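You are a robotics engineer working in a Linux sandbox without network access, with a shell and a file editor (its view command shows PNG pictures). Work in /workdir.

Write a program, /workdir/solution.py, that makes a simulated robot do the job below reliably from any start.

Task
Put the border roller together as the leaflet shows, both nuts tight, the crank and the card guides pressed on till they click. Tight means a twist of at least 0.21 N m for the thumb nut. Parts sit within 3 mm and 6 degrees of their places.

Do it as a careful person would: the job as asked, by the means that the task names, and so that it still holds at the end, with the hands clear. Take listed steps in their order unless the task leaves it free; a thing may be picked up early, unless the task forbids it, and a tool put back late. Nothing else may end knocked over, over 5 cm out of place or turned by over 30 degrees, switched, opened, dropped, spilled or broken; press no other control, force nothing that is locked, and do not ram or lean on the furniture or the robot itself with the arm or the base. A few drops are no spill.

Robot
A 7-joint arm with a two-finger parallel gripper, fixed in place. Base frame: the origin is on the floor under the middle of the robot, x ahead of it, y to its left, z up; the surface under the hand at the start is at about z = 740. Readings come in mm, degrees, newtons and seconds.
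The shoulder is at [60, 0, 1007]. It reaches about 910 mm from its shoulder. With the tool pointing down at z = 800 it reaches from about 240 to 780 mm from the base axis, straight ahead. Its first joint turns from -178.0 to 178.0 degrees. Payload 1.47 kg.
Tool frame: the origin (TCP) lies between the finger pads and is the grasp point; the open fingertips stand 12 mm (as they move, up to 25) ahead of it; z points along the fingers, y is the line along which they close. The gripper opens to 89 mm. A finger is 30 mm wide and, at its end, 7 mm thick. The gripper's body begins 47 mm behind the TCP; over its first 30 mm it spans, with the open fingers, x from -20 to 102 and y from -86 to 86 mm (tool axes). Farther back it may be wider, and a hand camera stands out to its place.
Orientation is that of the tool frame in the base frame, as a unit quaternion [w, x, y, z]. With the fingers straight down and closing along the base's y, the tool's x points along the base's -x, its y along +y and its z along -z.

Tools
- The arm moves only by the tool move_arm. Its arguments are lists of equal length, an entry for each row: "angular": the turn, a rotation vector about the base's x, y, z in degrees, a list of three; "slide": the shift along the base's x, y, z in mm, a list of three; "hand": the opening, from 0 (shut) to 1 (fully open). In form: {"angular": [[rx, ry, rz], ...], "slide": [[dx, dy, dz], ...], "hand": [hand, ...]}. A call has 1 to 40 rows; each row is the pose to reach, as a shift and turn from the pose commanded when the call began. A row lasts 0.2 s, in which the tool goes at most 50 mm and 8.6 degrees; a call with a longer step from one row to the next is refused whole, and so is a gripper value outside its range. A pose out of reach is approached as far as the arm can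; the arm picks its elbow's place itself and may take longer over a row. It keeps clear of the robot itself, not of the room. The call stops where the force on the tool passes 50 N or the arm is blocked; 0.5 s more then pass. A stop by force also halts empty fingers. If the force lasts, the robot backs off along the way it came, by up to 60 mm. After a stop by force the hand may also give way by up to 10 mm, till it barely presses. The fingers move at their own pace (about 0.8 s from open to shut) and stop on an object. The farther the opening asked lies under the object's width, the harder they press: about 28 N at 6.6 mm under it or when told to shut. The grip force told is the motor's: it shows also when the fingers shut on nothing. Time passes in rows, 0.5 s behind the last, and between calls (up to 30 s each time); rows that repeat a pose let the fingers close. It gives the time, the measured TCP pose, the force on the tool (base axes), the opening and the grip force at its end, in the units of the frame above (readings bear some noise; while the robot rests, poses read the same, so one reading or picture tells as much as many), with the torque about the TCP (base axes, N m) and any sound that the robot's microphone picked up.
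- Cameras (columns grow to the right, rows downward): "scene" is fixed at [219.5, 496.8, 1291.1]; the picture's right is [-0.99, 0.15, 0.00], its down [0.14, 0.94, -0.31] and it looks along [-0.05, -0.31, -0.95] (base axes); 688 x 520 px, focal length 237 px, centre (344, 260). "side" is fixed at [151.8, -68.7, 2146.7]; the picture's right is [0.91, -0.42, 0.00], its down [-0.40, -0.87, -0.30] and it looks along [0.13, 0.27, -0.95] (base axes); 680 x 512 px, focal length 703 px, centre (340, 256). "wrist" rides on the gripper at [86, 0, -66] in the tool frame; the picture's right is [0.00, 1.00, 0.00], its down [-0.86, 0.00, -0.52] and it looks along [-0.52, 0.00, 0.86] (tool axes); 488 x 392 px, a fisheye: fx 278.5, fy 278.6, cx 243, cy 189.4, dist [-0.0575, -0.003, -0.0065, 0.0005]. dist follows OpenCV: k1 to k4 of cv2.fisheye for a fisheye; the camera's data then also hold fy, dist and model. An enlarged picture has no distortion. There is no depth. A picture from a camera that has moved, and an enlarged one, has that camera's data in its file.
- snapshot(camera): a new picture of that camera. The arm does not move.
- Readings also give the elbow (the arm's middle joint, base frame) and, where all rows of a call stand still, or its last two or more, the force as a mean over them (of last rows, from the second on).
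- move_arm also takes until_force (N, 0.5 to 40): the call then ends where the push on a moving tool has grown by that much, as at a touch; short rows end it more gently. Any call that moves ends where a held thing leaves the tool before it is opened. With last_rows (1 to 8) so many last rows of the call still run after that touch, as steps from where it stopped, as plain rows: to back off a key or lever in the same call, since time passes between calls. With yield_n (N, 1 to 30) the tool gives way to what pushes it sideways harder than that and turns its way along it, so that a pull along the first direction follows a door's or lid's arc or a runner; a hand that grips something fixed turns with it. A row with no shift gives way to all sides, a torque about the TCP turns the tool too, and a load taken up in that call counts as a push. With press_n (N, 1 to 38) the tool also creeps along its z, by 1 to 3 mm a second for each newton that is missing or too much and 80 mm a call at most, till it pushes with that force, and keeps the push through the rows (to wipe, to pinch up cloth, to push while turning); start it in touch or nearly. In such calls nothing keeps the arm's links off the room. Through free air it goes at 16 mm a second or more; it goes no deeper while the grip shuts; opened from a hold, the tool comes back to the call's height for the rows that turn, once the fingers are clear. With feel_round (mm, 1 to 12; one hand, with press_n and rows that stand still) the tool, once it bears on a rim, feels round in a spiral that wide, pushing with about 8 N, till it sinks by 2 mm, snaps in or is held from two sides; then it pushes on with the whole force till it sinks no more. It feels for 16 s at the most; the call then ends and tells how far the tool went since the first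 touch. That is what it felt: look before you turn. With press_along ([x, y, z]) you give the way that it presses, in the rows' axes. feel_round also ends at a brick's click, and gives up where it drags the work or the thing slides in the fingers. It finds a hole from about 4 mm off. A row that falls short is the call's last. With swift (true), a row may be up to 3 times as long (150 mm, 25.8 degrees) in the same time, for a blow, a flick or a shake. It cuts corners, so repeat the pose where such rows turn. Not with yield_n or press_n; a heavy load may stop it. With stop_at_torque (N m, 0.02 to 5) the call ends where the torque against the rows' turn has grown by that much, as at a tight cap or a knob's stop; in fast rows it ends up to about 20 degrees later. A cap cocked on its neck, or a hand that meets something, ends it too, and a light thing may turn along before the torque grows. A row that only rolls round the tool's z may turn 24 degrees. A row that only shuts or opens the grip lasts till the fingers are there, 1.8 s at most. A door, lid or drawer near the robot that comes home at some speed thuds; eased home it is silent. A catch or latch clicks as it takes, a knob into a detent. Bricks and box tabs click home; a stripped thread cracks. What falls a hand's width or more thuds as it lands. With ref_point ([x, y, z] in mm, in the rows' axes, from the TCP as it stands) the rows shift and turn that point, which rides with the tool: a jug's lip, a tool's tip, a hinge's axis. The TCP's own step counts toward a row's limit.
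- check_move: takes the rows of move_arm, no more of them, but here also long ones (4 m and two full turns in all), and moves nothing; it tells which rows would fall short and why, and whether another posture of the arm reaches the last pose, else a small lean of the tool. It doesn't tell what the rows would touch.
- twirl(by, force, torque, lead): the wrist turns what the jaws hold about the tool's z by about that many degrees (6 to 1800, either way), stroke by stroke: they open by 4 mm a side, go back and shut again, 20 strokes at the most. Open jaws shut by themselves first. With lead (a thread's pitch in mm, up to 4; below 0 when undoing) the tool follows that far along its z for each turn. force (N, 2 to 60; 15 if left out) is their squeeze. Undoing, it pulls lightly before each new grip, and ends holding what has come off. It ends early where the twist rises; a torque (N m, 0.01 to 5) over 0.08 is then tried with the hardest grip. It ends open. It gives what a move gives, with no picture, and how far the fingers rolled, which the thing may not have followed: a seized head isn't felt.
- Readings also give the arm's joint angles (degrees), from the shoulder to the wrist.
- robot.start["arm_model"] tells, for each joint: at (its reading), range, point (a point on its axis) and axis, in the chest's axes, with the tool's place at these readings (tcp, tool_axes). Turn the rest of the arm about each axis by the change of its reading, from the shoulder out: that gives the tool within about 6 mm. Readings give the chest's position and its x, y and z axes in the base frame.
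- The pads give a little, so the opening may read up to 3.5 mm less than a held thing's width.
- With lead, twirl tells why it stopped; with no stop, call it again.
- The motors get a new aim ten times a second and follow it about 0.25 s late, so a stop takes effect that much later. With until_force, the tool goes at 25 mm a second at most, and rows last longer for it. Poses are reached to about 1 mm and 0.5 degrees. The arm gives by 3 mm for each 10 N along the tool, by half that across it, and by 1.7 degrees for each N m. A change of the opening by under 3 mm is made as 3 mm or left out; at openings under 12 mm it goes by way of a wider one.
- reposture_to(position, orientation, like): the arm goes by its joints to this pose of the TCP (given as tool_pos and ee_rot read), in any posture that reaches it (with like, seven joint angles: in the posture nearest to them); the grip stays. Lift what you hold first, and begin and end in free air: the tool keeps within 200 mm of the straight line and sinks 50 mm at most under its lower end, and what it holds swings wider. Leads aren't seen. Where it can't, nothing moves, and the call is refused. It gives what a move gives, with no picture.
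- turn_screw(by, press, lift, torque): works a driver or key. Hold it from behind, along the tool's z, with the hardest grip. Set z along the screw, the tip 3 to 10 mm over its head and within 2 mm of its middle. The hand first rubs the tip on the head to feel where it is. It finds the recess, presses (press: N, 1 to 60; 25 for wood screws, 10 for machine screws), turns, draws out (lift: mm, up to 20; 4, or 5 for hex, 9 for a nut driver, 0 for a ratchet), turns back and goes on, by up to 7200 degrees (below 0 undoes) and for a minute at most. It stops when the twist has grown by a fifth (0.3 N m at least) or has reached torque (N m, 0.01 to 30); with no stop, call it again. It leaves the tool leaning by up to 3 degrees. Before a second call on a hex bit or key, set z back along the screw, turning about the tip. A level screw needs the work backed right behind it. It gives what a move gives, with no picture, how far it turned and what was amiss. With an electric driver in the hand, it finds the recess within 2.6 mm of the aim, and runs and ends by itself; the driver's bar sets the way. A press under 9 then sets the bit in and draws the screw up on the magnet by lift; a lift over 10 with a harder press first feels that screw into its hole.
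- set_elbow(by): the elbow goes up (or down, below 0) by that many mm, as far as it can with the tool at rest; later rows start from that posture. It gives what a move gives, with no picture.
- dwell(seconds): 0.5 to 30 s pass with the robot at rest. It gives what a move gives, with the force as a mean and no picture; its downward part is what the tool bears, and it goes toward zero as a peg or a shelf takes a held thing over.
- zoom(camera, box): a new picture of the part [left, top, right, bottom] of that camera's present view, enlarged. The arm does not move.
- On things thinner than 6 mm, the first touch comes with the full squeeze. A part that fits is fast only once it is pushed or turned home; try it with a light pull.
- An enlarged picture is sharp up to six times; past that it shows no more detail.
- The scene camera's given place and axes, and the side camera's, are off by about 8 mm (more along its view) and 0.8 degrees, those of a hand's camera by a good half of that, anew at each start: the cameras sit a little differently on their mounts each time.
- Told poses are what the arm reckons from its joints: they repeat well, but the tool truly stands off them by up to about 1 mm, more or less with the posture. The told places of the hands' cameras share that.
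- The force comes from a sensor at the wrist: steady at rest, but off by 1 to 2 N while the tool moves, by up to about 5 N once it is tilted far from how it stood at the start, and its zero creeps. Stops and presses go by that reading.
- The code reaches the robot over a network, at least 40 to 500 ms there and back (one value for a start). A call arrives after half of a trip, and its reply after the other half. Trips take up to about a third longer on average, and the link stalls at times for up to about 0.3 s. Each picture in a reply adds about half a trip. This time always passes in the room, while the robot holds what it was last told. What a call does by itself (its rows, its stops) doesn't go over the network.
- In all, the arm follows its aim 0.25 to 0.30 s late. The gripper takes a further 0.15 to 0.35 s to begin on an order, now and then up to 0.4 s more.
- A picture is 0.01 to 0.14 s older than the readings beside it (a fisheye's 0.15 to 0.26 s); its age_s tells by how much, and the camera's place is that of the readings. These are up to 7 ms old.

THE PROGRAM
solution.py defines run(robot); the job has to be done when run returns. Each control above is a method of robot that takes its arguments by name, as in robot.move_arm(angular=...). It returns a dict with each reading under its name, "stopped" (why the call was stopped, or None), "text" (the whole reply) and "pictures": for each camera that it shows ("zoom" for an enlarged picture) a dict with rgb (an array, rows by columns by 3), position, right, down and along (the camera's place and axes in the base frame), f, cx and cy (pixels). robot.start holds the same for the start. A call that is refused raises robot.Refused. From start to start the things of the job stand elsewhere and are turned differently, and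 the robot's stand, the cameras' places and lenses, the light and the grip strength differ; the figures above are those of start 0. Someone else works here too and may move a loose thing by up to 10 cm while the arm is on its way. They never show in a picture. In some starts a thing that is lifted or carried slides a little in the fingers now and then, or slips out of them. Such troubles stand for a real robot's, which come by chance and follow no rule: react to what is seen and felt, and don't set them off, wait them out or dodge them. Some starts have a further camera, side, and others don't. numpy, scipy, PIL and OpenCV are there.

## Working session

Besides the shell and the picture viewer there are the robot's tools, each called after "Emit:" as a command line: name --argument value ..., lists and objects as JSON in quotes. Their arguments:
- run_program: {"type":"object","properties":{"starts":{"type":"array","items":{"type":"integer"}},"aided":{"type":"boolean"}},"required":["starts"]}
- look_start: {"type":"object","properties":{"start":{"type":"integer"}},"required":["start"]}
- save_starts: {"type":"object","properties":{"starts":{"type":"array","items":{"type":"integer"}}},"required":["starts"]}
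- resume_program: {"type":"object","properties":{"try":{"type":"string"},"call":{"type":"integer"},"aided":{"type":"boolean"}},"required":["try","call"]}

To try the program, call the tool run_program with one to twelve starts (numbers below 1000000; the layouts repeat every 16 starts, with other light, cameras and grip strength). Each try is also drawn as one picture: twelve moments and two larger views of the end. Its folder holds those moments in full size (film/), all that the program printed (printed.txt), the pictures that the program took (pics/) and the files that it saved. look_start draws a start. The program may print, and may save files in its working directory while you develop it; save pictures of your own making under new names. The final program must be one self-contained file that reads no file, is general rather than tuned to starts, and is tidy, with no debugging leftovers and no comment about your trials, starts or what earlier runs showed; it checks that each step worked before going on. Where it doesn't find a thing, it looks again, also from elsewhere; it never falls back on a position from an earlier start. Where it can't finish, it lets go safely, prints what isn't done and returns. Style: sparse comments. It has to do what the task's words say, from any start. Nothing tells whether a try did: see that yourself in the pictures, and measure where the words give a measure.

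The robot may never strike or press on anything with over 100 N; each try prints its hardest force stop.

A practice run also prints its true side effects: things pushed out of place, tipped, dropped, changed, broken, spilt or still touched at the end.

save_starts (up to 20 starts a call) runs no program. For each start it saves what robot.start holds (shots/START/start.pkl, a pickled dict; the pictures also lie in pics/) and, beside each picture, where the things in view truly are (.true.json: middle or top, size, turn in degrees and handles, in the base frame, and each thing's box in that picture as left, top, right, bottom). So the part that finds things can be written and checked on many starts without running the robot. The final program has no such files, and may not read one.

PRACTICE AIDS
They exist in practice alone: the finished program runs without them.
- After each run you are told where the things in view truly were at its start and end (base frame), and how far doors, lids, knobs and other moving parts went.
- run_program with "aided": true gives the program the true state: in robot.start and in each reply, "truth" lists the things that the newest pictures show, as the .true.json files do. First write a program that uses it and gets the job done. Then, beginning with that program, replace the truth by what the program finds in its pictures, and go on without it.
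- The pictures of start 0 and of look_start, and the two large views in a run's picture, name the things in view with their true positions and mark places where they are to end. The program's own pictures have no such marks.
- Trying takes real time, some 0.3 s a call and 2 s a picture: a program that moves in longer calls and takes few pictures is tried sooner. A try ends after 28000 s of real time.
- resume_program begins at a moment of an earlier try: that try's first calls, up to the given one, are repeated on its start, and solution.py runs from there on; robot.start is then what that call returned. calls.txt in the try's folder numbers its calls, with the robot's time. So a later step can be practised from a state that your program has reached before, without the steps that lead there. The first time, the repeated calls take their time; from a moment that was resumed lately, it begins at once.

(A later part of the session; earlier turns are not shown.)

View /workdir/runs/054_start243/film.png

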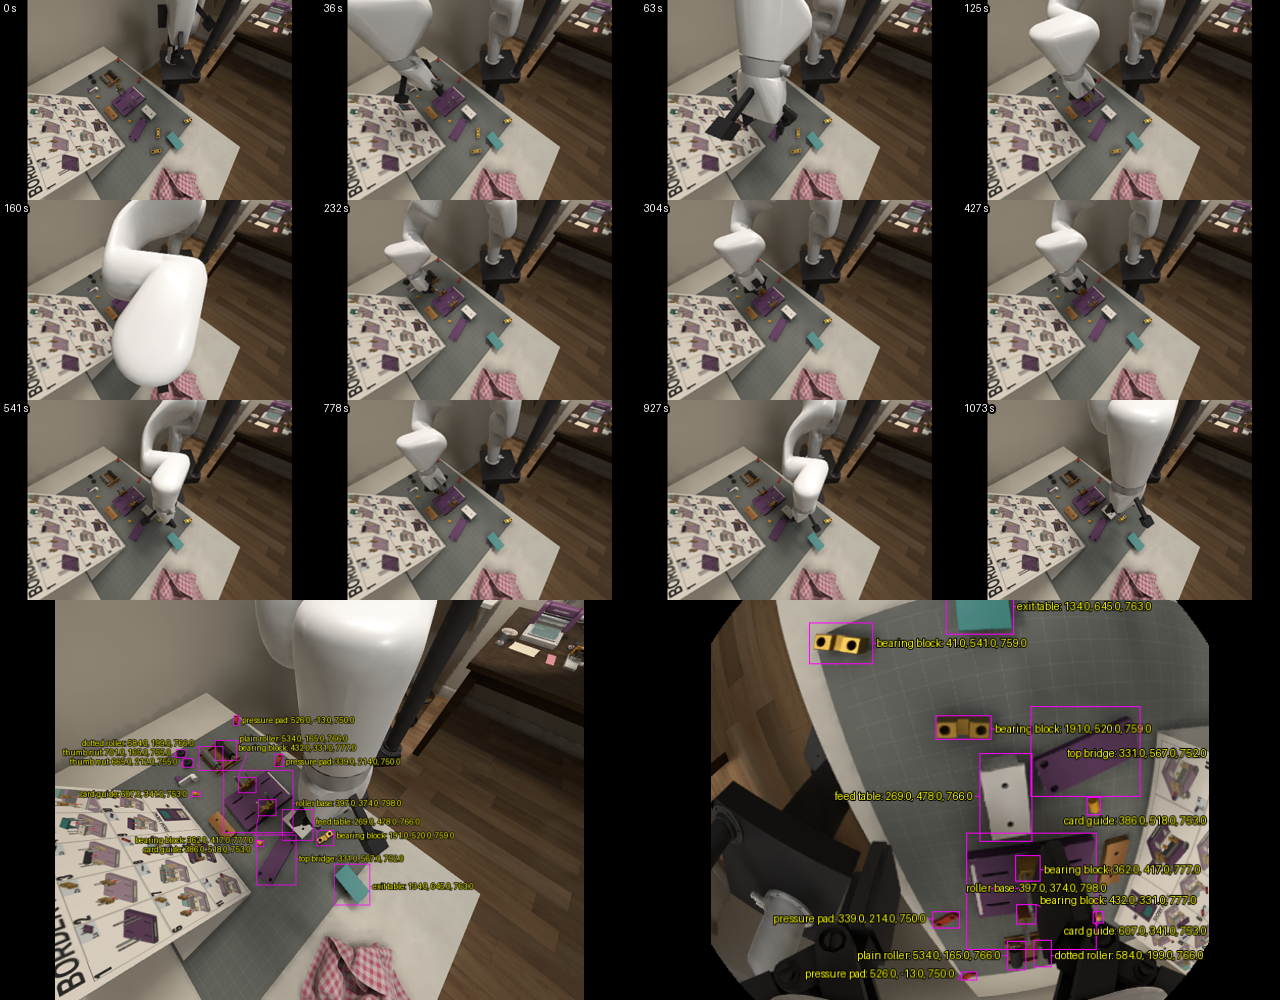

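```bash
cd /workdir/runs/054_start243; sed -n 40,190p calls.txt | awk '{printf "%s:%s:%s ", $1,$2,$4}'; echo; ls pics | grep png | tr '\n' ' '; cat /workdir/dev/go.sh
```

```text
40:66.9:zoom 41:69.4:reposture_to 42:71.5:move_arm 43:71.7:zoom 44:74.0:move_arm 45:74.2:zoom 46:76.7:reposture_to 47:78.7:move_arm 48:78.9:zoom 49:103.8:reposture_to 50:105.7:reposture_to 51:107.0:move_arm 52:107.3:zoom 53:109.3:move_arm 54:110.8:move_arm 55:111.0:zoom 56:112.5:move_arm 57:114.6:move_arm 58:116.0:move_arm 59:117.3:move_arm 60:119.5:move_arm 61:121.8:move_arm 62:124.6:move_arm 63:124.8:zoom 64:125.1:zoom 65:126.6:move_arm 66:127.9:move_arm 67:129.2:move_arm 68:134.0:move_arm 69:135.1:move_arm 70:137.0:move_arm 71:138.8:move_arm 72:139.0:zoom 73:141.0:move_arm 74:142.8:move_arm 75:144.9:reposture_to 76:146.4:move_arm 77:146.7:zoom 78:148.8:move_arm 79:150.4:move_arm 80:150.6:zoom 81:152.9:move_arm 82:155.0:move_arm 83:157.2:move_arm 84:159.6:move_arm 85:162.3:reposture_to 86:163.9:move_arm 87:166.0:move_arm 88:168.8:reposture_to 89:170.2:move_arm 90:170.3:zoom 91:173.9:reposture_to 92:175.2:move_arm 93:175.4:zoom 94:179.5:reposture_to 95:180.8:move_arm 96:181.0:zoom 97:183.6:reposture_to 98:185.0:move_arm 99:185.2:zoom 100:187.8:reposture_to 101:190.2:reposture_to 102:191.5:move_arm 103:191.7:zoom 104:208.0:reposture_to 105:209.6:move_arm 106:209.8:zoom 107:213.4:move_arm 108:216.4:reposture_to 109:217.9:move_arm 110:218.1:zoom 111:219.6:move_arm 112:221.8:move_arm 113:223.5:move_arm 114:225.6:move_arm 115:227.8:reposture_to 116:229.2:move_arm 117:229.4:zoom 118:231.7:move_arm 119:233.7:move_arm 120:235.4:move_arm 121:237.1:move_arm 122:239.1:move_arm 123:241.9:reposture_to 124:243.3:move_arm 125:243.5:zoom 126:245.5:move_arm 127:247.0:move_arm 128:247.2:zoom 129:249.5:move_arm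 130:251.8:move_arm 131:254.0:move_arm 132:256.3:move_arm 133:258.7:reposture_to 134:261.0:reposture_to 135:262.3:move_arm 136:262.5:zoom 137:262.9:zoom 138:264.3:move_arm 139:265.6:move_arm 140:267.0:move_arm 141:271.1:move_arm 142:288.4:move_arm 143:289.6:move_arm 144:293.2:move_arm 145:293.4:zoom 146:293.7:zoom 147:295.1:move_arm 148:296.4:move_arm 149:297.8:move_arm 150:298.0:zoom 151:298.3:zoom 152:299.8:move_arm 153:303.9:move_arm 154:321.2:move_arm 155:322.4:move_arm 156:325.9:move_arm 157:326.1:zoom 158:326.5:zoom 159:328.0:move_arm 160:328.2:zoom 161:328.6:zoom 162:330.2:move_arm 163:332.1:move_arm 164:334.9:reposture_to 165:336.3:move_arm 166:336.5:zoom 167:338.1:move_arm 168:339.5:move_arm 169:339.7:zoom 170:342.2:reposture_to 171:343.6:move_arm 172:343.8:zoom 173:346.2:move_arm 174:348.2:move_arm 175:349.7:move_arm 176:351.5:move_arm 177:353.3:move_arm 178:354.7:move_arm 179:354.9:zoom 180:356.9:move_arm 181:358.4:move_arm 182:358.6:zoom 183:360.1:move_arm 184:362.3:move_arm 185:364.3:move_arm 186:366.5:move_arm 187:368.8:move_arm 188:371.0:reposture_to 189:373.2:reposture_to 190:374.6:move_arm 
000_scene.png 000_side.png 000_wrist.png 005_wrist.png 009_zoom.png 012_zoom.png 016_zoom.png 022_zoom.png 026_zoom.png 031_zoom.png 044_zoom.png 048_zoom.png 050_zoom.png 054_zoom.png 056_zoom.png 060_zoom.png 065_zoom.png 069_zoom.png 079_zoom.png 080_zoom.png 089_zoom.png 095_zoom.png 099_zoom.png 111_zoom.png 114_zoom.png 118_zoom.png 121_zoom.png 126_zoom.png 130_zoom.png 134_zoom.png 142_zoom.png 151_zoom.png 155_zoom.png 164_zoom.png 165_zoom.png 174_zoom.png 175_zoom.png 179_zoom.png 180_zoom.png 188_zoom.png 189_zoom.png 191_zoom.png 192_zoom.png 197_zoom.png 201_zoom.png 204_zoom.png 211_zoom.png 215_zoom.png 224_zoom.png 225_zoom.png 234_zoom.png 235_zoom.png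 242_zoom.png 243_zoom.png 250_zoom.png 251_zoom.png 260_zoom.png 261_zoom.png 274_zoom.png 277_zoom.png 281_zoom.png 292_zoom.png 295_zoom.png 303_zoom.png 304_zoom.png 311_zoom.png 312_zoom.png 319_zoom.png 320_zoom.png 327_zoom.png 328_zoom.png 336_zoom.png 337_zoom.png 342_zoom.png 345_zoom.png 348_zoom.png 358_zoom.png 361_zoom.png 371_zoom.png 372_zoom.png 380_zoom.png 381_zoom.png 387_zoom.png 388_zoom.png 395_zoom.png 396_zoom.png 402_zoom.png 403_zoom.png 408_zoom.png 411_zoom.png 414_zoom.png 424_zoom.png 427_zoom.png 439_zoom.png 440_zoom.png 447_zoom.png 448_zoom.png 453_zoom.png 456_zoom.png 459_zoom.png 466_zoom.png 469_zoom.png 479_zoom.png 480_zoom.png 488_zoom.png 489_zoom.png 496_zoom.png 497_zoom.png 503_zoom.png 504_zoom.png 512_zoom.png 513_zoom.png 519_zoom.png #!/bin/bash
# go.sh [run step]
cd /workdir/dev
if [ -n "$1" ]; then sed -i "1s/.*/RESUME=('$1',$2)/" t_2.py; grep "STEP $2 " ../runs/$1/log.txt; else sed -i "1s/.*/RESUME=None/" t_2.py; fi
./mk.sh p[1-9]_*.py dbg.py t_2.py; cd /workdir; python3 -c "import solution"
```

```bash
sed -n 1176,1502p /workdir/solution.py
```

```text
# ---------------------------------------------------------------- the bench: what lies where, and free ways

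WIDE = (118, 50, 368, 300)
ROUNDS = ([(-270, -250), (-270, -40), (0, -90), (270, -40), (270, -250), (0, -290)],
          [(440, -280), (420, 0), (140, -60), (140, -260), (-140, -260), (-140, -60), (-420, 0), (-440, -280)])
LEVELS = ([(0, 900), (110, 700), (160, 680), (182, 660)], [(160, 560), (220, 620), (220, 500), (300, 440)])
SAFE_DEPTH = 250


class Bench:
    def __init__(self, robot):
        self.arm = Arm(robot)
        self.floor, self.base, self.leaflet = 740 + MAT, None, None
        self.things, self.clutter, self.mounted, self.charts = [], [], [], []
        self.held = None

    def fixed(self):
        items = [(kind.shape, self.base @ T) for kind, T in self.mounted]
        return items + [(shape, T) for shape, T in ((BASE.shape, self.base), (LEAFLET, self.leaflet)) if T is not None]

    def in_hand(self):
        return [(self.held.kind.shape, self.arm.T @ self.held.T)] if self.held else []

    def obstacles(self, but=None, clutter=True):
        things = [(thing.kind.shape, thing.T) for thing in self.things if thing is not but and thing.sure]
        return things + self.fixed() + self.clutter * clutter

    def clear(self, T, width, margin, obstacles, load=None, floor=None):
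        """Whether the hand, and what it holds, keeps a margin from the floor and the obstacles."""
        points = apply(T, hand(width).skin)
        if points[:, 2].min() < (self.floor + margin if floor is None else floor):
            return False
        if load is not None:
            points = np.vstack([points, apply(T @ load.T, load.kind.shape.skin)])
        return not touching(points, obstacles, margin)

    def postures(self, poses):
        """Joint angles for tool poses, and how awkward each is (infinite if out of the question)."""
        kin = self.arm.kin
        q, reached = kin.solve(poses)
        room = np.minimum(q - kin.range[:, 0], kin.range[:, 1] - q).min(1)
        cost = np.abs(q[:, 2]) / 20 + np.maximum(0, 30 - room) / 6 + np.maximum(0, -15 - q[:, 1]) / 6
        cost += np.maximum(0, 50 - q[:, 3]) / 6
        for i, joints in enumerate(kin.forward(q)[1]):
            elbow, wrist, flange = joints[3], joints[5], apply(poses[i], -200 * Z)
            links = np.vstack([np.linspace(elbow, wrist, 8), np.linspace(wrist, flange, 3)])
            if not reached[i] or room[i] < 7 or links[:, 2].min() < self.floor + 90 or not self.roomy(links):
                cost[i] = np.inf
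        return q, cost

    def easiest(self, poses, lifts, allowed, extra=0.0):
        """Of tool poses, the one of least cost that is reachable and allowed at all these heights over it."""
        if not len(poses):
            return None, np.inf
        lifted = [[shifted(T, lift * Z) for lift in lifts] for T in poses]
        cost = self.postures([T for row in lifted for T in (row[0], row[-1])])[1].reshape(-1, 2).max(1) + extra
        for i in np.argsort(cost):
            if np.isfinite(cost[i]) and all(allowed(T) for T in lifted[i]):
                return poses[i], cost[i]
        return None, np.inf

    def roomy(self, links):
        if self.leaflet is None:
            return True
        local = apply(inv(self.leaflet), links)
        return np.abs(local[:, 0]).max() < 500 and not LEAFLET.touches(local, 65)

    def exposure(self, points):
        """How far points lie out in the strip along the front edge, where a thing that falls may leave the bench."""
        return np.maximum(0, -SAFE_DEPTH - apply(inv(self.leaflet), points)[..., 1])

    def route(self, start, joints, goal, width, load, obstacles):
        """A free way, if there is one: poses, each with joint angles where the arm is to swing there."""
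        kin = self.arm.kin

        def free(path, margin):
            return all(self.clear(P, width, margin, obstacles, load) for P in path)

        def straight(A, B):
            far, turned = apart(A, B)
            n = int(max(far / 12, turned / 4)) + 1
            return free([between(A, B, i / n) for i in range(1, n)], 2)

        def swing_path(qa, qb):
            n = int(np.abs((qb - qa) * [3, 3, 2, 2, 1, 1, 1]).max() / 8) + 2
            return kin.forward(np.linspace(qa, qb, n))[0]

        def out(T):
            return np.linalg.norm((T[:3, 3] - kin.shoulder)[:2])

        def via(T, height, nearest, farthest):
            outward = unit((T[:3, 3] - kin.shoulder) * [1, 1, 0]) * (np.clip(out(T), nearest, farthest) - out(T))
            return shifted(T, outward + Z * max(0, height - T[2, 3]))

        def ways():
            inward = 0 if load is None else min(self.exposure((start @ load.T)[:3, 3]), 80)
            for levels, arched in product(LEVELS, (False, True)):
                for (height, radius), by in product(levels, (inward, 0) if inward > 15 else (0,)):
                    A, B = shifted(start, by * self.leaflet[:3, 1]) if by else start, goal
                    A, B = (via(T, self.floor + height, 300, radius) if height else T for T in (A, B))
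                    ((qa,), (reached,)), ((qb,), (cost,)) = kin.solve([A], joints), self.postures([B])
                    stops, reached = [(B, qb)], reached or not (height or by)
                    if arched and reached:
                        halfway = kin.forward([(qa + qb) / 2])[0][0]
                        M = via(halfway, max(A[2, 3], B[2, 3]) + 15, (out(A) + out(B)) / 2, 900)
                        (qm,), (reached,) = kin.solve([M], (qa + qb) / 2)
                        stops.insert(0, (M, qm))
                    if reached and np.isfinite(cost) and straight(start, A) and straight(B, goal):
                        path = np.vstack([swing_path(*pair) for pair in pairwise([qa] + [q for _, q in stops])])
                        if free(path, 15):
                            yield [(A, None)] * (reach(A, start) > 1) + stops + [(goal, None)], path

        (q,), (cost,) = self.postures([goal])
        if not np.isfinite(cost):
            return None
        if np.abs(q - joints).max() < 25 and straight(start, goal):
            return [(goal, None)]
        first = None
        for way, path in ways():
            if load is None:
                return way
            exposure = self.exposure((np.array([start, goal, *path]) @ load.T)[:, :3, 3])
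            if exposure.max() < exposure[:2].max() + 20:
                return way
            first = first or way
        return first

    def travel(self, goal, opening=None):
        arm = self.arm
        if opening is not None:
            arm.jaws(opening)
        way = self.route(arm.T, arm.joints, goal, arm.width, self.held, self.obstacles())
        if way is None:
            raise Mishap('there is no free way')
        for T, joints in way:
            if joints is None:
                arm.go(T)
            else:
                arm.swing_to(T, joints)

    def vantage(self, point, distance, yaw, elevation):
        """The reachable pose nearest to the one asked for from which the camera looks at a point."""
        options = list(product((0, 30, -30, 60, -60, 100, -100, 140, -140, 180), (0, 15, -15, 30, -30), (0, 80)))
        options = [o for o in options if 35 <= elevation + o[1] <= 110]
        obstacles = self.obstacles()
        poses = [self.arm.aim(point, distance + d, yaw + y, elevation + e) for y, e, d in options]
        T, _ = self.easiest(poses, (0,), lambda T: self.clear(T, FULL_WIDTH, 18, obstacles, self.held),
                            [abs(y) / 30 + abs(e) / 10 + d / 25 for y, e, d in options])
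        if T is None:
            raise Mishap('a place cannot be looked at')
        return T

    def bearing(self, point):
        return heading(point - self.arm.kin.shoulder)

    def overlook(self, point, distance=400):
        self.travel(self.vantage(point, distance, self.bearing(point) + 180, 95))

    def find_base(self, attempt):
        """Look down on the bench, first where the fixed camera shows purple, until the base is seen."""
        arm = self.arm
        scene = View(arm.robot.start['pictures']['scene'])
        h, s, v = cv2.split(cv2.cvtColor(cv2.GaussianBlur(scene.rgb, (0, 0), 1).astype(np.float32), cv2.COLOR_RGB2HSV))
        purple = np.argwhere((h > 258) & (h < 330) & (s > 0.25) & (v > 25))[:, ::-1]
        first = self.bearing(np.median(scene.onto(purple, self.floor), axis=0) if len(purple) > 50 else arm.T[:3, 3])
        for aside, out in ((0, 490), (0, 580), (25, 530), (-25, 530), (55, 490), (-55, 490)):
            point = np.r_[arm.kin.shoulder[:2], self.floor] + rot(Z, first + aside) @ [out, 0, 0]
            self.overlook(point)
            chart = Chart(arm.view(), self.floor)
            self.leaflet = chart.find_leaflet(arm.kin.shoulder, first + aside)
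            bases = [] if self.leaflet is None else chart.find(BASE, 0.12)
            for base in sorted(bases, key=lambda base: -base.merit):
                x, y, _ = apply(inv(self.leaflet), base.middle)
                starts = [base.raised(chart.view, rise) for rise in (0, -8, 8, -16, 16)]
                share = max(fit([chart.view], BASE.shape, T, (5, 5, 5, 1, 1, 3))[1] for T in starts)
                if abs(x) < 350 and -420 < y < -50 and share > 0.52 - 0.06 * attempt:
                    self.base = base.T
                    return chart.view
        raise Mishap('the base is not to be seen')

    def gauge(self, views, span, floor=None):
        """Bring the camera's mounting, the base's pose and the views' frames up to what the views show of the base."""
        fits = [search([view], BASE.shape, self.base, (10, 10, 6, 1, 1, 3), span) for view in views]
        good = [(view, T) for view, (T, share) in zip(views, fits) if share > 0.55]
        if len(good) < 4:
            raise Mishap('the base was not seen well')
        mount, T, error = calibrate(*zip(*good), self.arm.mount, floor)
        if error > 0.45:
            raise Mishap('the views of the base do not agree')
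        self.arm.mount, self.base = mount, T
        for view in views:
            view.frame = view.mounted(mount)

    def calibrate(self, attempt):
        """Find the base and measure it, with the camera's mounting, from near and far; returns the far views."""
        arm, near, first = self.arm, [], self.find_base(attempt)
        for yaw, elevation in ((180, 90), (110, 52), (40, 70), (250, 52), (320, 75), (200, 60)):
            middle = apply(self.base, 35 * Z)
            self.travel(self.vantage(middle, 270, self.bearing(middle) + yaw + 15 * attempt, elevation))
            near.append(arm.view_of(apply(self.base, BASE.shape.vertices), 12))
        self.gauge(near, 12)
        floor, far = self.touch_deck() - DECK, self.pass_over(0)
        self.gauge(near + far, 5, floor)
        first.frame = first.mounted(arm.mount)
        leaflet = Chart(first, floor).find_leaflet(arm.kin.shoulder, heading(self.leaflet[:, 1]))
        self.leaflet = self.leaflet if leaflet is None else leaflet
        T = max((fit(near, BASE.shape, self.base @ turn(Z, yaw), (1, 1, 1, 0.2, 0.2, 0.5), 1.5) for yaw in (0, 180)),
                key=lambda f: f[1])[0]
        self.floor, self.base = floor, pose([*T[:2, 3], floor], rot(Z, heading(T[:, 0])))
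        return far

    def touch_deck(self):
        """The height of the base's top, felt with the shut fingers."""
        arm, frame = self.arm, pose(self.base[:3, 3], rot(Z, heading(self.base[:, 0])))
        poses = [frame @ grip_pose((0, i * 62, DECK + 8), j * X, -Z, 0, 0) for i in SIDES for j in SIDES]
        above, _ = self.easiest(poses, (0, 60, 110), lambda T: self.clear(T, 0, 4, self.obstacles()))
        if above is None:
            raise Mishap('the base is out of reach')
        self.travel(shifted(above, 110 * Z))
        arm.jaws(0)
        arm.go(shifted(above, 25 * Z))
        if not arm.feel(-50 * Z, 2, 1.5):
            raise Mishap('the base was not felt')
        height = arm.T[2, 3] - finger_reach(0)
        arm.rise(110)
        arm.jaws(FULL_WIDTH)
        return height

    def check_base(self, span=3.0):
        """Measure the base from where the arm stands; returns whether it is about where it was."""
        view = self.arm.view_of(apply(self.base, BASE.shape.vertices), 5)
        loose = (span, span, 0.1, 0.03, 0.03, span / 3)

        def measure(T, span):
            screens = [(kind.shape, T @ place) for kind, place in self.mounted] + self.in_hand()
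            return fit([view], BASE.shape, T, loose, span, screens)

        T, share = measure(self.base, span)
        if share < 0.75:
            parts = [apply(place, solid) for kind, place in self.mounted for solid in kind.shape.solids]
            whole = Shape(BASE.shape.solids + parts, BASE.shape.lines)
            starts = [T] + [self.base @ pose(shift) for far in (4, 8, 13, 19) for shift in ring(far, 0, n=8)]
            moved, other = max((fit([view], whole, P, loose, 3, self.in_hand()) for P in starts), key=lambda f: f[1])
            if other > 0.45 and (share < 0.5 or reach(moved, T) > 2):
                T, share = max(measure(moved, 1.5), (moved, min(other, 0.5)), key=lambda f: f[1])
        if share > 0.45:
            self.base = pose([*T[:2, 3], self.floor], rot(Z, heading(T[:, 0])))
        return share > 0.45

    def refind_base(self):
        """Look down on the base, and for it if it was moved."""
        for aside in (0, 60, -60):
            self.travel(self.vantage(apply(self.base, 20 * Z), 370, self.bearing(self.base[:3, 3]) + 180 + aside, 85))
            if self.check_base(5):
                return
            was = self.base
            for base in Chart(self.arm.view(), self.floor, self.in_hand()).find(BASE):
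                T = min((base.T @ turn(Z, yaw) for yaw in (0, 180)), key=lambda T: apart(T, was)[1])
                self.base = pose([*T[:2, 3], self.floor], rot(Z, heading(T[:, 0])))
                if self.check_base(10) and self.check_base():
                    return
            self.base = was
        raise Mishap('the base is not to be seen')

    def pass_over(self, attempt):
        """Views of the whole bench, from other places at each attempt."""
        views = []
        self.arm.jaws(FULL_WIDTH)
        for place in ROUNDS[attempt % 2]:
            self.overlook(apply(self.leaflet, [*place, 0]), 380 - 25 * (attempt % 3))
            views.append(self.arm.view(WIDE))
        return views

    def chart(self, view):
        return Chart(view, self.floor, self.fixed(), self.leaflet)

    def survey(self, views):
        """List afresh the loose parts that views of the whole bench show."""
        self.leaflet, self.things, self.clutter = fit_leaflet(views, self.leaflet), [], []
        self.charts = [self.chart(view) for view in views]
        self.take_stock([thing for chart in self.charts for thing in self.detect(chart)])
        self.note_clutter()

    def sunk(self, kind, T):
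        """Whether a pose reaches down into the mat or the bench."""
        points = apply(T, kind.shape.vertices)
        return (points[:, 2] < self.floor - 3.5 - MAT * ~over_mat(self.leaflet, points, 20)).any()

    def shows_colour(self, view, kind, T):
        return colour_share(view, kind, T, self.fixed(), np.median([chart.grey for chart in self.charts], axis=0))

    def wanted(self, kind):
        return KIT[kind] - sum(mounted is kind for mounted, _ in self.mounted)

    def detect(self, chart):
        return [thing for kind in KIT if self.wanted(kind) for thing in chart.find(kind)]

    def take_stock(self, found):
        """Add the best of overlapping finds to the list of things."""
        for thing in sorted(found, key=lambda thing: -thing.merit * thing.kind.shape.radius ** 0.3):
            others = [(other.kind.shape, other.T) for other in self.things]
            core = (thing.middle + 3 * apply(thing.T, thing.kind.shape.skin)) / 4
            if not touching(core, others, 0) and self.within_reach(thing.middle):
                thing.sure = sum(other.kind is thing.kind for other in self.things) < self.wanted(thing.kind)
                self.things.append(thing)

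    def within_reach(self, point):
        return 170 < np.linalg.norm((point - self.arm.kin.shoulder)[:2]) < 950

    def note_clutter(self):
        """Wooden things are obstacles: the rollers' cradle by its model where that fits, the rest by their outlines."""
        found = [(chart.view, *item) for chart in self.charts for item in chart.wooden()]
        fits = [search([view], TRAY, T, (6, 6, 0.1, 0.1, 0.1, 6), 8, self.obstacles())
                for view, _, T, sides in found if np.abs(sides - TRAY.high[1::-1] * 2).max() < 9]
        T, share = max(fits, key=lambda f: f[1], default=(None, 0))
        cradle = [(TRAY, T)] * (share > 0.42)
        self.clutter = list(cradle)
        for _, corners, T, sides in found:
            if not touching(T[None, :3, 3], cradle, 5):
                height = 28 if sides[0] > 60 else 13
                self.clutter.append((Shape([np.vstack([corners - 10 * Z, corners + (height - 10) * Z])]), np.eye(4)))

    def over_wood(self, point):
        return touching(np.array([[*point[:2], self.floor]]), self.clutter, 3)


# ---------------------------------------------------------------- taking parts and laying them down
```

```bash
sed -n 1502,2027p /workdir/solution.py
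```

```text
# ---------------------------------------------------------------- taking parts and laying them down

LIFT = 36


@dataclass
class Grasp:
    """A tool pose to grip at and, if the part is only to be laid down again, the one to let go at."""
    tool: np.ndarray
    width: float
    opening: float
    to: np.ndarray = None


def opening_for(width, tight):
    return min(width + (7 if tight else 14), FULL_WIDTH)


class Handler(Bench):
    def __init__(self, robot):
        super().__init__(robot)
        self.held_width, self.held_rest, self.lost_at = 0.0, 0, None
        self.doubts, self.barred, self.searches, self.balked = [], [], 0, False

    def refit(self, thing, views):
        """Bring a thing's pose up to close views; it lies flat unless they show otherwise."""
        kind, screens = thing.kind, self.obstacles(thing, clutter=False)
        T, share = fit_part(views, kind, thing.T, (4, 4, 3, 8, 8, 8), 4, screens)
        share -= 0.2 * self.sunk(kind, T)
        if share < 0.8 and not kind.lookalikes():
            starts = [about(thing.middle, rot(thing.T[:3, k], 24 * side)) @ thing.T for k in (0, 1) for side in SIDES]
            for start in starts + [thing.raised(views[0], side * MAT) for side in SIDES]:
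                other, found = fit(views, kind.shape, start, (4, 4, 3, 12, 12, 8), 4, screens)
                T, share = max((T, share), (other, found - 0.04 - 0.2 * self.sunk(kind, other)), key=lambda f: f[1])
        elif share < 0.8 and kind.bottom(T) < self.floor + CRADLE + 3:
            drop = self.floor - kind.bottom(thing.T)
            starts = [thing.raised(views[0], drop + level) for level in (CRADLE, 0, -MAT)]
            fits = [(T, share)] + [fit_part(views, kind, start, (4, 4, 3, 8, 8, 8), 4, screens) for start in starts]
            bonus = 0.08 * self.over_wood(starts[0][:3, 3])
            T, share = max(fits, key=lambda f: f[1] + bonus * (abs(kind.bottom(f[0]) - self.floor - CRADLE) < 2.5))
        rest, twin, tilt = kind.rest_of(T)
        if tilt < 8:
            flat = about(kind.middle(T), swing(twin[:3, :3] @ kind.rests[rest][2], Z)) @ T
            drop = min((level - kind.bottom(flat) for level in (self.floor, self.floor - MAT)), key=abs)
            if abs(drop) < 3:
                ray = kind.middle(flat) - views[-1].frame[:3, 3]
                flat = shifted(flat, ray * drop / ray[2])
            loose = (2, 2, 0.02 if abs(drop) < 3 else 2, 0.01, 0.01, 3)
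            flat, flat_share = fit(views, kind.shape, flat, loose, 2, screens)
            flat_share -= 0.2 * self.sunk(kind, flat)
            if flat_share > share - (0.15 if tilt < 3.5 else 0.04):
                T, share = flat, flat_share
        return T, share

    def look_at(self, thing, margin):
        return self.arm.view_of(apply(thing.T, thing.kind.shape.vertices), margin)

    def examine(self, thing, yaw):
        """Look at a thing from near by; returns the view if it is still about there."""
        kind = thing.kind
        self.arm.jaws(FULL_WIDTH)
        self.travel(self.vantage(thing.middle, 170 + kind.shape.radius / 2, yaw, 62))
        view = self.look_at(thing, 40)
        rivals = [thing] + [other for other in self.chart(view).find(kind)
                            if np.linalg.norm(other.middle - thing.middle) < kind.shape.radius + 8]
        self.things.remove(thing)
        fits = [self.refit(rival, [view]) for rival in rivals]
        T, share = max(fits, key=lambda f: f[1] - 0.04 * bool(kind.rest_of(f[0])[0]))
        if kind is NUTS and T[2, 2] > 0.9:  # upside down it has the same outline
            flipped = kind.lying(kind.rests[2], [*kind.middle(T)[:2], max(self.floor, kind.bottom(T))])
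            other = search([view], kind.shape, flipped, LYING, 4)
            T, share = other if other[1] > 0.68 else (T, share)
        rest, T, tilt = kind.rest_of(T)
        usual = not rest and tilt <= 5 and len(rivals) > 1
        expected = thing.merit >= 1 and (np.array(kind.miss(T, thing.T)) < (5, 8)).all()
        if share < (0.48 if usual or expected else 0.6) or self.shows_colour(view, kind, T) < 0.3:
            return None
        thing.T, thing.merit, thing.sure = T, max(thing.merit, share), True
        self.things.append(thing)
        return view

    def can_take(self, thing, opening, clutter=True):
        """A test of whether the open hand fits round a thing."""
        cradled = thing.kind in (PLAIN, DOTTED) and abs(thing.T[2, 0]) < 0.09 and self.over_wood(thing.middle)
        obstacles, margin = self.obstacles(thing, clutter and not cradled), 1 if clutter else -0.5
        floor = max(np.clip(thing.kind.bottom(thing.T), self.floor - MAT, self.floor) + 0.5, thing.felt)

        def fits(T):
            return (not self.is_barred(T, opening) and self.clear(T, opening, margin, obstacles, floor=floor - 3)
                    and self.clear(T, opening, 0.5, [(thing.kind.shape, thing.T)], floor=floor))

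        return fits

    def is_barred(self, T, opening):
        """Whether the hand has met something unknown on its way to about this pose."""
        return any(width < opening + 1 and reach(T, B) < 6 and abs(T[:, 1] @ B[:, 1]) > 0.9 and T[:, 2] @ B[:, 2] > 0.98
                   for B, width in self.barred)

    def final_grasp(self, thing, places):
        """The grip with which a thing can go straight to its place, if there is one."""
        kind = thing.kind
        if kind.rest_of(thing.T)[0] > (kind is CRANK):
            return None
        for tight in (False, True):
            options = []
            for i, (grip, width) in enumerate(kind.grips):
                opening = opening_for(width, tight)
                if np.isfinite(places[i]):
                    poses = [T @ grip for T in kind.variants(thing.T) if (T @ grip)[2, 2] < -0.3]
                    tool, cost = self.easiest(poses, (0, 15, 35), self.can_take(thing, opening))
                    if tool is not None:
                        options.append((cost + places[i], Grasp(tool, width, opening)))
            if options:
                return min(options, key=lambda option: option[0])[1]
        return None

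    def usable_grips(self, thing, release, tight=False, clutter=True):
        """The grips, best first, for laying a thing down turned by `release`: (its pose, grip, width)."""
        kind, T = thing.kind, thing.kind.rest_of(thing.T)[1]
        floor = max(kind.bottom(T), min(self.floor, thing.middle[2] - 2), thing.felt) - T[2, 3]
        grips = kind.passing_grips(tuple(T[2, :3].round(2)), round(floor, 1), tuple(release[2].round(2)))
        options = list(product(kind.variants(T) if abs(T[2, 2]) > 0.95 else [T], grips))
        if options:
            cost = self.postures([P @ grip for P, (_, grip, _) in options])[1] + [grip[0] for _, grip in options]
            for i in np.argsort(cost)[:np.isfinite(cost).sum()]:
                P, (_, grip, width) = options[i]
                fits = self.can_take(thing, opening_for(width, tight), clutter)
                if fits(P @ grip) and self.easiest([P @ grip], (15, 35), fits)[0] is not None:
                    yield P, grip, width

    def free_spots(self, thing):
        """Bare places on the mat for a thing, the roomiest and handiest first."""
        spots = apply(self.leaflet, [(x, y, 0) for x in range(-320, 321, 20) for y in range(-380, -20, 20)])
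        out = np.linalg.norm((spots - self.arm.kin.shoulder)[:, :2], axis=1)
        spots = spots[np.argsort(np.abs(out - 500) + 2 * self.exposure(spots))]
        rooms = [(chart.room('seen', spots), chart.room('mat', spots)) for chart in self.charts]
        chosen, obstacles = [], self.obstacles(thing)
        for radius in thing.kind.shape.radius + np.array([10, 0, -7]):
            bare, around = np.zeros(len(spots), bool), np.vstack([ring(r, 6, n=24) for r in np.linspace(3, radius, 6)])
            for seen, mat in rooms:
                bare = np.where(seen > radius, mat > radius, bare)
            for spot in spots[bare]:
                new = all(np.linalg.norm(spot - other) > 45 for other in chosen)
                if new and not touching(around + spot, obstacles, 4):
                    chosen.append(spot)
        return chosen[:16]

    def passing_grasp(self, thing, places, clutter=True):
        """A grip for laying a thing down where and how it can be taken better; one that leans may stay as it is."""
        kind, spots = thing.kind, self.free_spots(thing)
        now, leaning, tilt = kind.rest_of(thing.T)
        plans = [(rest, kind.release(now, rest), goals) for goals in (places, None) for rest in kind.better_rests(now)]
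        plans += [(now, kind.rests[now], places)] + [(now, leaning[:3, :3], None)] * (tilt > 10)
        for (rest, release, goals), tight in product(plans, (False, True)):
            for T, grip, width in islice(self.usable_grips(thing, release, tight, clutter), 6):
                opening, up = opening_for(width, tight), self.way_up(T @ grip, width, Thing(kind, inv(grip)), thing)
                to = None if up is None else self.spot_for(thing, rest, release, up, grip, opening, spots, goals)
                if to is not None:
                    return Grasp(T @ grip, width, opening, to)
        return None

    def way_up(self, tool, width, load, thing=None):
        """The tool pose that lifts a part free: straight up, or slanting away from what it lies against."""
        near, all_round = self.obstacles(thing, clutter=False), self.obstacles(thing)
        for far, yaw in [(0, 0), *product((15, 30), range(0, 360, 30))]:
            up = shifted(tool, LIFT * Z + far * rot(Z, yaw) @ X)
            if all(self.clear(shifted(up, z * Z), width, 2.5, all_round, load) for z in range(0, 100, 12)) and all(
                    self.clear(between(tool, up, i / 6), width, -1.5, near, load) for i in range(1, 6)):
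                return up
        return None

    def spot_for(self, thing, rest, release, start, grip, opening, spots, places):
        """The tool pose for laying a thing down so that, given `places`, its next grip is possible."""
        kind, obstacles, was = thing.kind, self.obstacles(thing), (thing.T, thing.felt)
        laid, let_go = ([kind.lying(rot(Z, yaw) @ R, spot) for spot in spots for yaw in range(0, 360, 30)]
                        for R in (kind.rests[rest], release))
        if not laid:
            return None
        tools, load, joints = np.array(let_go) @ grip, Thing(kind, inv(grip)), self.postures([start])[0][0]
        cost = self.postures(tools)[1] + np.repeat(0.15 * np.arange(len(spots)) + self.exposure(spots) / 20, 12)
        if kind is GUIDES and not rest:
            cost += self.postures([T @ kind.grips[0][0] for T in laid])[1]

        def roomy(i):
            return all(self.clear(shifted(tools[i], lift * Z), opening, 4, obstacles, floor=self.floor - 3)
                       for lift in (0, 30))

        def leads_on():
            return not places or self.final_grasp(thing, places) or any(
                next(self.usable_grips(thing, kind.release(rest, better)), None) for better in kind.better_rests(rest))

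        try:
            for i in islice(filter(roomy, np.argsort(cost)[:np.isfinite(cost).sum()]), 30):
                thing.T, thing.felt = laid[i], -np.inf
                if leads_on() and self.route(start, joints, shifted(tools[i], 45 * Z), opening - 7, load, obstacles):
                    return tools[i]
        finally:
            thing.T, thing.felt = was
        return None

    def roomier(self, thing, obstacles):
        """Shifts that take a thing over the mat, those toward the most room first."""
        around = np.vstack([apply(T, shape.skin) for shape, T in obstacles])
        around, shifts = around[around[:, 2] < self.floor + 45], []
        for yaw, far in product(range(0, 360, 10), (30, 50, 75)):
            goal = thing.middle + rot(Z, yaw) @ X * far
            x, y, _ = apply(inv(self.leaflet), goal)
            if abs(x) < 330 and -380 < y < 0:
                (dx, dy, _), room = (around - goal).T, np.full(8, thing.kind.shape.radius + 30)
                np.minimum.at(room, (np.arctan2(dy, dx) // (np.pi / 4)).astype(int), np.hypot(dx, dy))
                beyond = max(0, np.linalg.norm((goal - self.arm.kin.shoulder)[:2]) - 650) + max(0, -340 - y)
                shifts.append((room.mean() - far / 50 - beyond / 3, goal - thing.middle))
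        return [shift for _, shift in sorted(shifts, key=lambda shift: -shift[0])]

    def pushers(self, thing, way):
        """Poses of the shut fingers just behind a thing, or on top if it rolls that way, with their awkwardness."""
        frame, spin = pose([*thing.middle[:2], self.floor], rot(Z, heading(way))), thing.kind.spin
        skin = apply(inv(frame) @ thing.T, thing.kind.shape.skin)
        top, rolls = skin[:, 2].max(), spin is not None and abs(frame[:3, 1] @ thing.T[:3, :3] @ spin) > 0.93
        heights = [z for z in (max(3, thing.felt - self.floor), DECK + 2) if z < top - 3]
        for lean, roll in product((0, -15, 15, -30, 30, -45, 45), range(0, 360, 90)):
            R = rot(X, lean) @ rot(Z, roll) @ DOWN
            fingers = hand(0).skin @ R.T
            lowest = fingers[:, 2].min()
            for height, aside in product(heights, (0, -8, 8, -15, 15)):
                tips, body = fingers[fingers[:, 2] - lowest < min(top - height, 20)], skin[skin[:, 2] > height]
                across = aside - tips[:, 1].mean()
                beside = np.maximum(tips[:, 1].min() + across - body[:, 1], body[:, 1] - across - tips[:, 1].max())
                if beside.min() < -5:
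                    place = (body[beside < 2, 0].min() - 3 - tips[:, 0].max(), across, height - lowest)
                    yield frame @ pose(place, R), abs(lean) / 10 + abs(aside) / 4 + height / 10
            if rolls and roll % 180 == 0:
                across = -fingers[fingers[:, 2] < lowest + 2, 1].mean()
                for ahead in (-10, 0, 5, 9):
                    yield frame @ pose((ahead, across, top + 1.5 - lowest), R), 8 + abs(lean) / 10 + ahead / 4

    def way_out(self, thing):
        """How the shut fingers can push a thing that is hemmed in toward more room: (tool pose, shift)."""
        obstacles, skin = self.obstacles(thing), apply(thing.T, thing.kind.shape.skin)
        for margin, shift in product((4, 1, -2.5, -6), self.roomier(thing, obstacles)):
            if any(touching(skin + shift * i / 8, obstacles, min(margin, -2)) for i in range(1, 9)):
                continue

            def free(T):
                return all(self.clear(shifted(T, shift * i / 6), 0, margin, obstacles, floor=self.floor)
                           for i in range(7)) and self.clear(T, 0, 1, [(thing.kind.shape, thing.T)])

            options = [(T, cost) for T, cost in self.pushers(thing, shift) if free(T) and not self.is_barred(T, 0)]
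            tool, _ = self.easiest([T for T, _ in options], (0, 15, 35), free, [cost for _, cost in options])
            if tool is not None:
                return tool, shift
        return None

    def nudge(self, thing):
        """Push a thing that lies on the bench out into the open; returns whether there was a way to."""
        arm, push = self.arm, thing.kind.bottom(thing.T) < self.floor + 3 and self.way_out(thing)
        if not push:
            return False
        tool, shift = push
        rolling = apply(tool, hand(0).skin)[:, 2].min() > apply(thing.T, thing.kind.shape.skin)[:, 2].max()
        self.travel(shifted(tool, 35 * Z), 0)
        arm.settle(shifted(tool, 35 * Z))
        if arm.feel(-(41 if rolling else 35) * Z, 4) and arm.T[2, 3] > tool[2, 3] + 3:
            self.barred.append((tool, 0))
        else:
            if rolling:
                arm.rows([shifted(arm.T, -2 * Z)] * 2)
            arm.feel(shift, 8)
            gone = reach(arm.T, tool)
            if gone < 8:
                self.barred.append((tool, 0))
            thing.T = shifted(thing.T, unit(shift) * (8 if rolling else max(0, gone - 4)))
        arm.rise(60)
        self.look_round(thing.middle)
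        return True

    def doubts_of(self, thing):
        """How often a thing was sought or reached for in vain at this place."""
        return sum(kind is thing.kind and np.linalg.norm(place - thing.middle) < 20 for kind, place in self.doubts)

    def next_thing(self, kind):
        """The likeliest thing of a kind; the bench is looked over again while there is no likely one."""
        def worth(thing):
            return thing.merit - 0.12 * self.doubts_of(thing)

        for least in (0.4, 0.34, 0.34, 0.28, 0.28, 0.0)[self.searches:]:
            best = max((thing for thing in self.things if thing.kind is kind), key=worth, default=None)
            if best and worth(best) > least:
                return best
            self.searches += 1
            if self.searches in (2, 5):
                any(self.search_near(kind, place) for place in self.hiding_places(kind))
            elif self.searches < 5:
                self.survey(self.pass_over(self.searches))
        raise Stuck(f'no {kind.name} is to be had')

    def hiding_places(self, kind):
        """The base, patches of a kind's colour that nothing known accounts for, and where a part was last lost."""
        places, patches = [self.base[:3, 3]], []
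        lost_at = places[0] if self.lost_at is None else self.lost_at
        for chart in self.charts:
            mask = np.any([chart.masks[colour] for colour in kind.colour.split()], axis=0)
            mask &= chart.inner | (kind is not FEED)
            for thing in self.things:
                if thing.sure and thing.kind is not kind:
                    mask &= cv2.dilate(chart.shadow(thing.kind.shape, thing.T), disc(4)) == 0
            patches += [chart.place(np.argwhere(blob).mean(0)[::-1]) for blob in chart.blobs(kind, mask)]
        for patch in sorted(patches, key=lambda patch: np.linalg.norm(patch - lost_at)):
            if len(places) < 4 and self.within_reach(patch) and all(np.linalg.norm(patch - p) > 60 for p in places):
                places.append(np.r_[patch[:2], self.floor])
        lost_at = np.r_[lost_at[:2], self.floor]
        return places + [lost_at] * all(np.linalg.norm(lost_at - place) > 40 for place in places)

    def search_near(self, kind, place):
        """Look from three sides for a part that has fallen about a place; returns whether it is there."""
        arm, views, on_base = self.arm, [], np.linalg.norm(place - self.base[:3, 3]) < 20
        radius, middle = (130, place + 45 * Z) if on_base else (85, place + 15 * Z)
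        arm.jaws(FULL_WIDTH)
        for yaw, elevation in ((180, 90), (100, 60), (260, 60)):
            try:
                self.travel(self.vantage(middle, 160 + radius, self.bearing(middle) + yaw, elevation))
            except Mishap:
                continue
            views.append(arm.view_of(np.vstack([ring(radius, 0), ring(radius / 2, radius - 25)]) + place, 10))
        T, share = self.make_out(kind, views, place, radius, on_base) if views else (None, 0)
        if share > 0.5:
            self.things = [old for old in self.things if not buried(old.kind, old.T, [(kind.shape, T)], 0.67)]
            self.things.append(Thing(kind, stub_first(views, T) if kind is DOTTED else T, 1.0))
        return share > (0.58 if kind is FEED else 0.66)

    def make_out(self, kind, views, place, radius, on_base):
        """The likeliest pose, at any tilt, of a part about a place, and the share of its edges found."""
        fixed, colours, mounted = self.fixed(), kind.colour.split(), [(BASE, np.eye(4))] + self.mounted
        tops = {int(T[2, 3] + other.shape.high[2]) for other, T in mounted if other in (BLOCKS, FEED, PADS, TOP)}
        levels = {DECK} | tops if on_base else {0}
        charts, guesses = [], []
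        for level, view in product(sorted(levels), views):
            chart = Chart(view, self.floor + level, (), self.leaflet)
            for other, T in mounted:
                if other.colour.split()[0] == colours[0]:
                    chart.erase(colours, other.shape, self.base @ T)
            charts += [chart] * (level == min(levels))
            guesses += [guess for guess in chart.find(kind, 0.1) if np.linalg.norm((guess.middle - place)[:2]) < radius]
        starts = [guess.T for guess in sorted(guesses, key=lambda guess: -guess.merit)[:10]]
        starts += tumbled(charts, kind, place, radius, fixed)
        if on_base:
            starts += [shifted(self.base @ STEPS[len(self.mounted)].place, lift * Z) for lift in (0, 10, 20, 30)]

        def likely(T):
            return kind.right_way_up(T) and any(self.shows_colour(view, kind, T) > 0.4 for view in views)

        def at_rest(T):
            borne = kind.bottom(T) < self.floor + 12 or touching(apply(T, kind.shape.skin), self.obstacles(), 5)
            return borne and not self.sunk(kind, T) and not buried(kind, T, fixed, 0.67)

        return next(((T, share) for T, share in best_fits(views, kind, starts, fixed, likely)
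                     if at_rest(T) and likely(T)), (None, 0))

    def look_round(self, point):
        """Take stock afresh of the things about a place."""
        self.arm.jaws(FULL_WIDTH)
        self.overlook(np.r_[point[:2], self.floor], 330)
        chart = self.chart(self.arm.view(WIDE))
        self.charts = self.charts[:8] + self.charts[8:][-3:] + [chart]
        self.things = [thing for thing in self.things if not chart.holds(thing)]
        self.take_stock(self.detect(chart))

    def fetch(self, kind, places):
        """Take a part of this kind with a grip that it can be mounted with."""
        nudges = 0
        for _ in range(15):
            thing = self.next_thing(kind)
            grasp = self.final_grasp(thing, places)
            upright = grasp and grasp.tool[2, 2] < -0.8
            yaw = heading(-grasp.tool[:, 0]) if upright else self.bearing(thing.middle) + 180
            first = self.examine(thing, yaw + (0, 40, -40, 80, -80)[self.doubts_of(thing) % 5])
            self.doubts.append((kind, thing.middle))
            if first is None:
                self.look_round(thing.middle)
                continue
            grasp = self.final_grasp(thing, places) or self.passing_grasp(thing, places)
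            if grasp is None and nudges < 4 and self.nudge(thing):
                nudges += 1
                self.doubts.pop()
                continue
            grasp = grasp or self.passing_grasp(thing, places, clutter=False)
            if grasp is None:
                self.doubts += [(kind, thing.middle)] * 3
            elif self.take(thing, grasp, first):
                self.doubts.pop()
                self.barred, self.searches = [], 0
                if grasp.to is None:
                    return
                self.lay_down(grasp.to, grasp.opening)
        raise Mishap(f'the {kind.name} could not be taken')

    def confirm(self, thing, first):
        """Measure a thing with a second view, which settles its height; returns whether it still lies there."""
        kind, second, screens = thing.kind, self.look_at(thing, 10), self.obstacles(thing, clutter=False)
        for rise in (0, MAT, -MAT, MAT / 2, -MAT / 2):
            start = thing.raised(first, rise)
            T, share = fit([second], kind.shape, start, (6, 6, 0.1, 0.2, 0.2, 8), 4, screens)
            if share > (0.65 if rise or self.sunk(kind, T) else 0.45) and reach(T, start) < 5:
                thing.T = start
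                thing.T = T if kind is GUIDES else self.refit(thing, [first, second])[0]
                return True
        return False

    def take(self, thing, grasp, first):
        arm, kind, planned = self.arm, thing.kind, thing.T
        self.travel(shifted(grasp.tool, 35 * Z), grasp.opening)
        if not self.confirm(thing, first) or kind.miss(thing.T, planned)[1] > 30:
            arm.rise(40)
            return False
        T = thing.T
        if kind.spin is not None:
            T = pose(T[:3, 3], swing(planned[:3, :3] @ kind.spin, T[:3, :3] @ kind.spin) @ planned[:3, :3])
        tool, thing.T = T @ inv(planned) @ grasp.tool, T
        arm.settle(shifted(tool, 35 * Z))
        if arm.feel(-35 * Z, 4):
            if arm.T[2, 3] > tool[2, 3] + 1.5:
                tips = apply(arm.T, hand(grasp.width).skin)[:, 2].min()
                arm.rise(60)
                if tips < self.floor + 1.5:
                    thing.felt = tips + 1
                else:
                    self.barred.append((tool, grasp.opening))
                    self.look_round(thing.middle)
                return False
            tool = shifted(arm.T, 0.7 * Z)
        arm.settle(tool)
        if not arm.grip(grasp.width, 4.5 if grasp.to is None else 7):
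            arm.jaws(grasp.opening)
            arm.rise(60)
            return False
        self.things.remove(thing)
        self.held, self.held_width, self.held_rest = Thing(kind, inv(arm.T) @ T), arm.width, kind.rest_of(T)[0]
        self.held.T = shifted(self.held.T, -(inv(arm.T) @ tool)[1, 3] * Y)
        self.lift(grasp)
        return True

    def lift(self, grasp):
        """Raise the part just gripped, and draw it in from the bench's front edge where there is room."""
        arm, held, obstacles = self.arm, self.held, self.obstacles()
        free, up = shifted(arm.T, 8 * Z), shifted(arm.T, LIFT * Z)
        inward = min(self.exposure((arm.T @ held.T)[:3, 3]) - 60, 60)
        for by, aside in product((inward, inward / 2) if inward > 20 else (), (0, 45, -45)):
            goal = shifted(up, rot(Z, aside) @ self.leaflet[:3, 1] * by)
            path = [between(free, goal, i / 5) for i in range(6)]
            onward = shifted(goal, 110 * Z) if grasp.to is None else shifted(grasp.to, 45 * Z)
            if all(self.clear(T, arm.width, 5, obstacles, held) for T in path) and self.route(
                    goal, arm.joints, onward, arm.width, held, obstacles):
                if arm.rows(path + [goal] * 2):
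                    raise Mishap('the arm was stopped')
                return
        freed = self.way_up(arm.T, arm.width, held)
        arm.go(up if freed is None else freed, 8)

    def check_held(self):
        """Measure how the part sits in the fingers."""
        held, arm = self.held, self.arm
        shape, T = held.kind.shape, arm.T @ held.T
        view = arm.view_of(apply(T, shape.vertices), 10)
        axes = pose(apply(T, shape.middle), arm.T[:3, :3])
        roll = 8 if held.kind is CRANK else 0.3  # it is held by two round ends
        steady, steady_share = fit([view], shape, T, (0.7, 0.7, 0.4, roll / 5, 0.4, 0.4), 3, axes=axes)
        found, share = fit([view], shape, T, (3, 1, 3, roll, 6, 0.5), 3, axes=axes)
        for tilt, shift in product((0, -15, 15, -30, 30, -45, 45), 7 * np.array([0 * X, X, -X, Z, Z - X, Z + X])):
            if share > (0.75 if abs(tilt) < 20 else 0.6):
                break
            moved = arm.T @ pose(shift, rot(Y, tilt)) @ held.T
            for span in (5, 2):
                moved, other = fit([view], shape, moved, (5, 1, 5, roll, 8, 0.5), span,
                                   axes=pose(apply(moved, shape.middle), arm.T[:3, :3]))
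            found, share = max((found, share), (moved, other - 0.05 - abs(tilt) / 500), key=lambda f: f[1])
        slid = np.linalg.norm(held.kind.middle(steady) - axes[:3, 3]) > 1.7 or apart(found, T)[1] > 3.5 or (
            np.linalg.norm(held.kind.middle(found) - axes[:3, 3]) > 3)
        if share > 0.35:
            held.T = inv(arm.T) @ (found if slid and share > steady_share + 0.12 else steady)

    def lay_down(self, tool, opening):
        """Set the held part on the mat; if it has turned in the fingers, as level as the hand's room allows."""
        arm, kind, obstacles = self.arm, self.held.kind, self.obstacles()
        laid = tool @ self.held.T
        self.travel(shifted(tool, 45 * Z))
        self.check_held()
        poses = [between(tool, laid @ inv(self.held.T), t) for t in (1, 0.7, 0.4, 0)]
        poses = [shifted(T, (self.floor - kind.bottom(T @ self.held.T)) * Z) for T in poses]
        tool, _ = self.easiest(poses, (0, 45), lambda T: self.clear(T, opening, 1, obstacles, floor=self.floor),
                               [0, 9, 18, 27])
        tool = poses[-1] if tool is None else tool
        if max(apart(arm.T, shifted(tool, 45 * Z))) > 2:
            arm.go(shifted(tool, 45 * Z))
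        if not arm.feel((tool[2, 3] + 10 - arm.T[2, 3]) * Z, 5):
            arm.feel(-13 * Z, 2, 2.5)
        self.balked = arm.T[2, 3] > tool[2, 3] + 7 and not self.balked
        if self.balked:
            self.clutter.append((Shape([rod(25, 0, 20)]), pose([*kind.middle(laid)[:2], self.floor])))
            raise Mishap('the place for laying the part down is taken')
        self.things.append(Thing(kind, laid, 1.0))
        self.let_go(opening)

    def put_aside(self):
        """Lay what the hand holds on a bare place, if possible the way it lay before."""
        kind, opening = self.held.kind, self.arm.width + 8
        thing = Thing(kind, self.arm.T @ self.held.T)
        spots = self.free_spots(thing)
        for release in [kind.rests[self.held_rest], *kind.rests, thing.T[:3, :3]]:
            tool = self.spot_for(thing, self.held_rest, release, self.arm.T, inv(self.held.T), opening, spots, None)
            if tool is not None:
                return self.lay_down(tool, opening)
        raise Mishap(f'there is no room to put the {kind.name} down')

    def set_down(self):
        """Lower whatever is between the fingers until it touches, and let go."""
        self.arm.gripped = None
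        self.arm.feel(min(0, self.floor + 10 - self.arm.T[2, 3]) * Z, 3)
        self.let_go(self.arm.width + 10)

    def let_go(self, opening):
        self.held = None
        self.arm.jaws(opening)
        self.arm.rise(45)


# ---------------------------------------------------------------- the job
```

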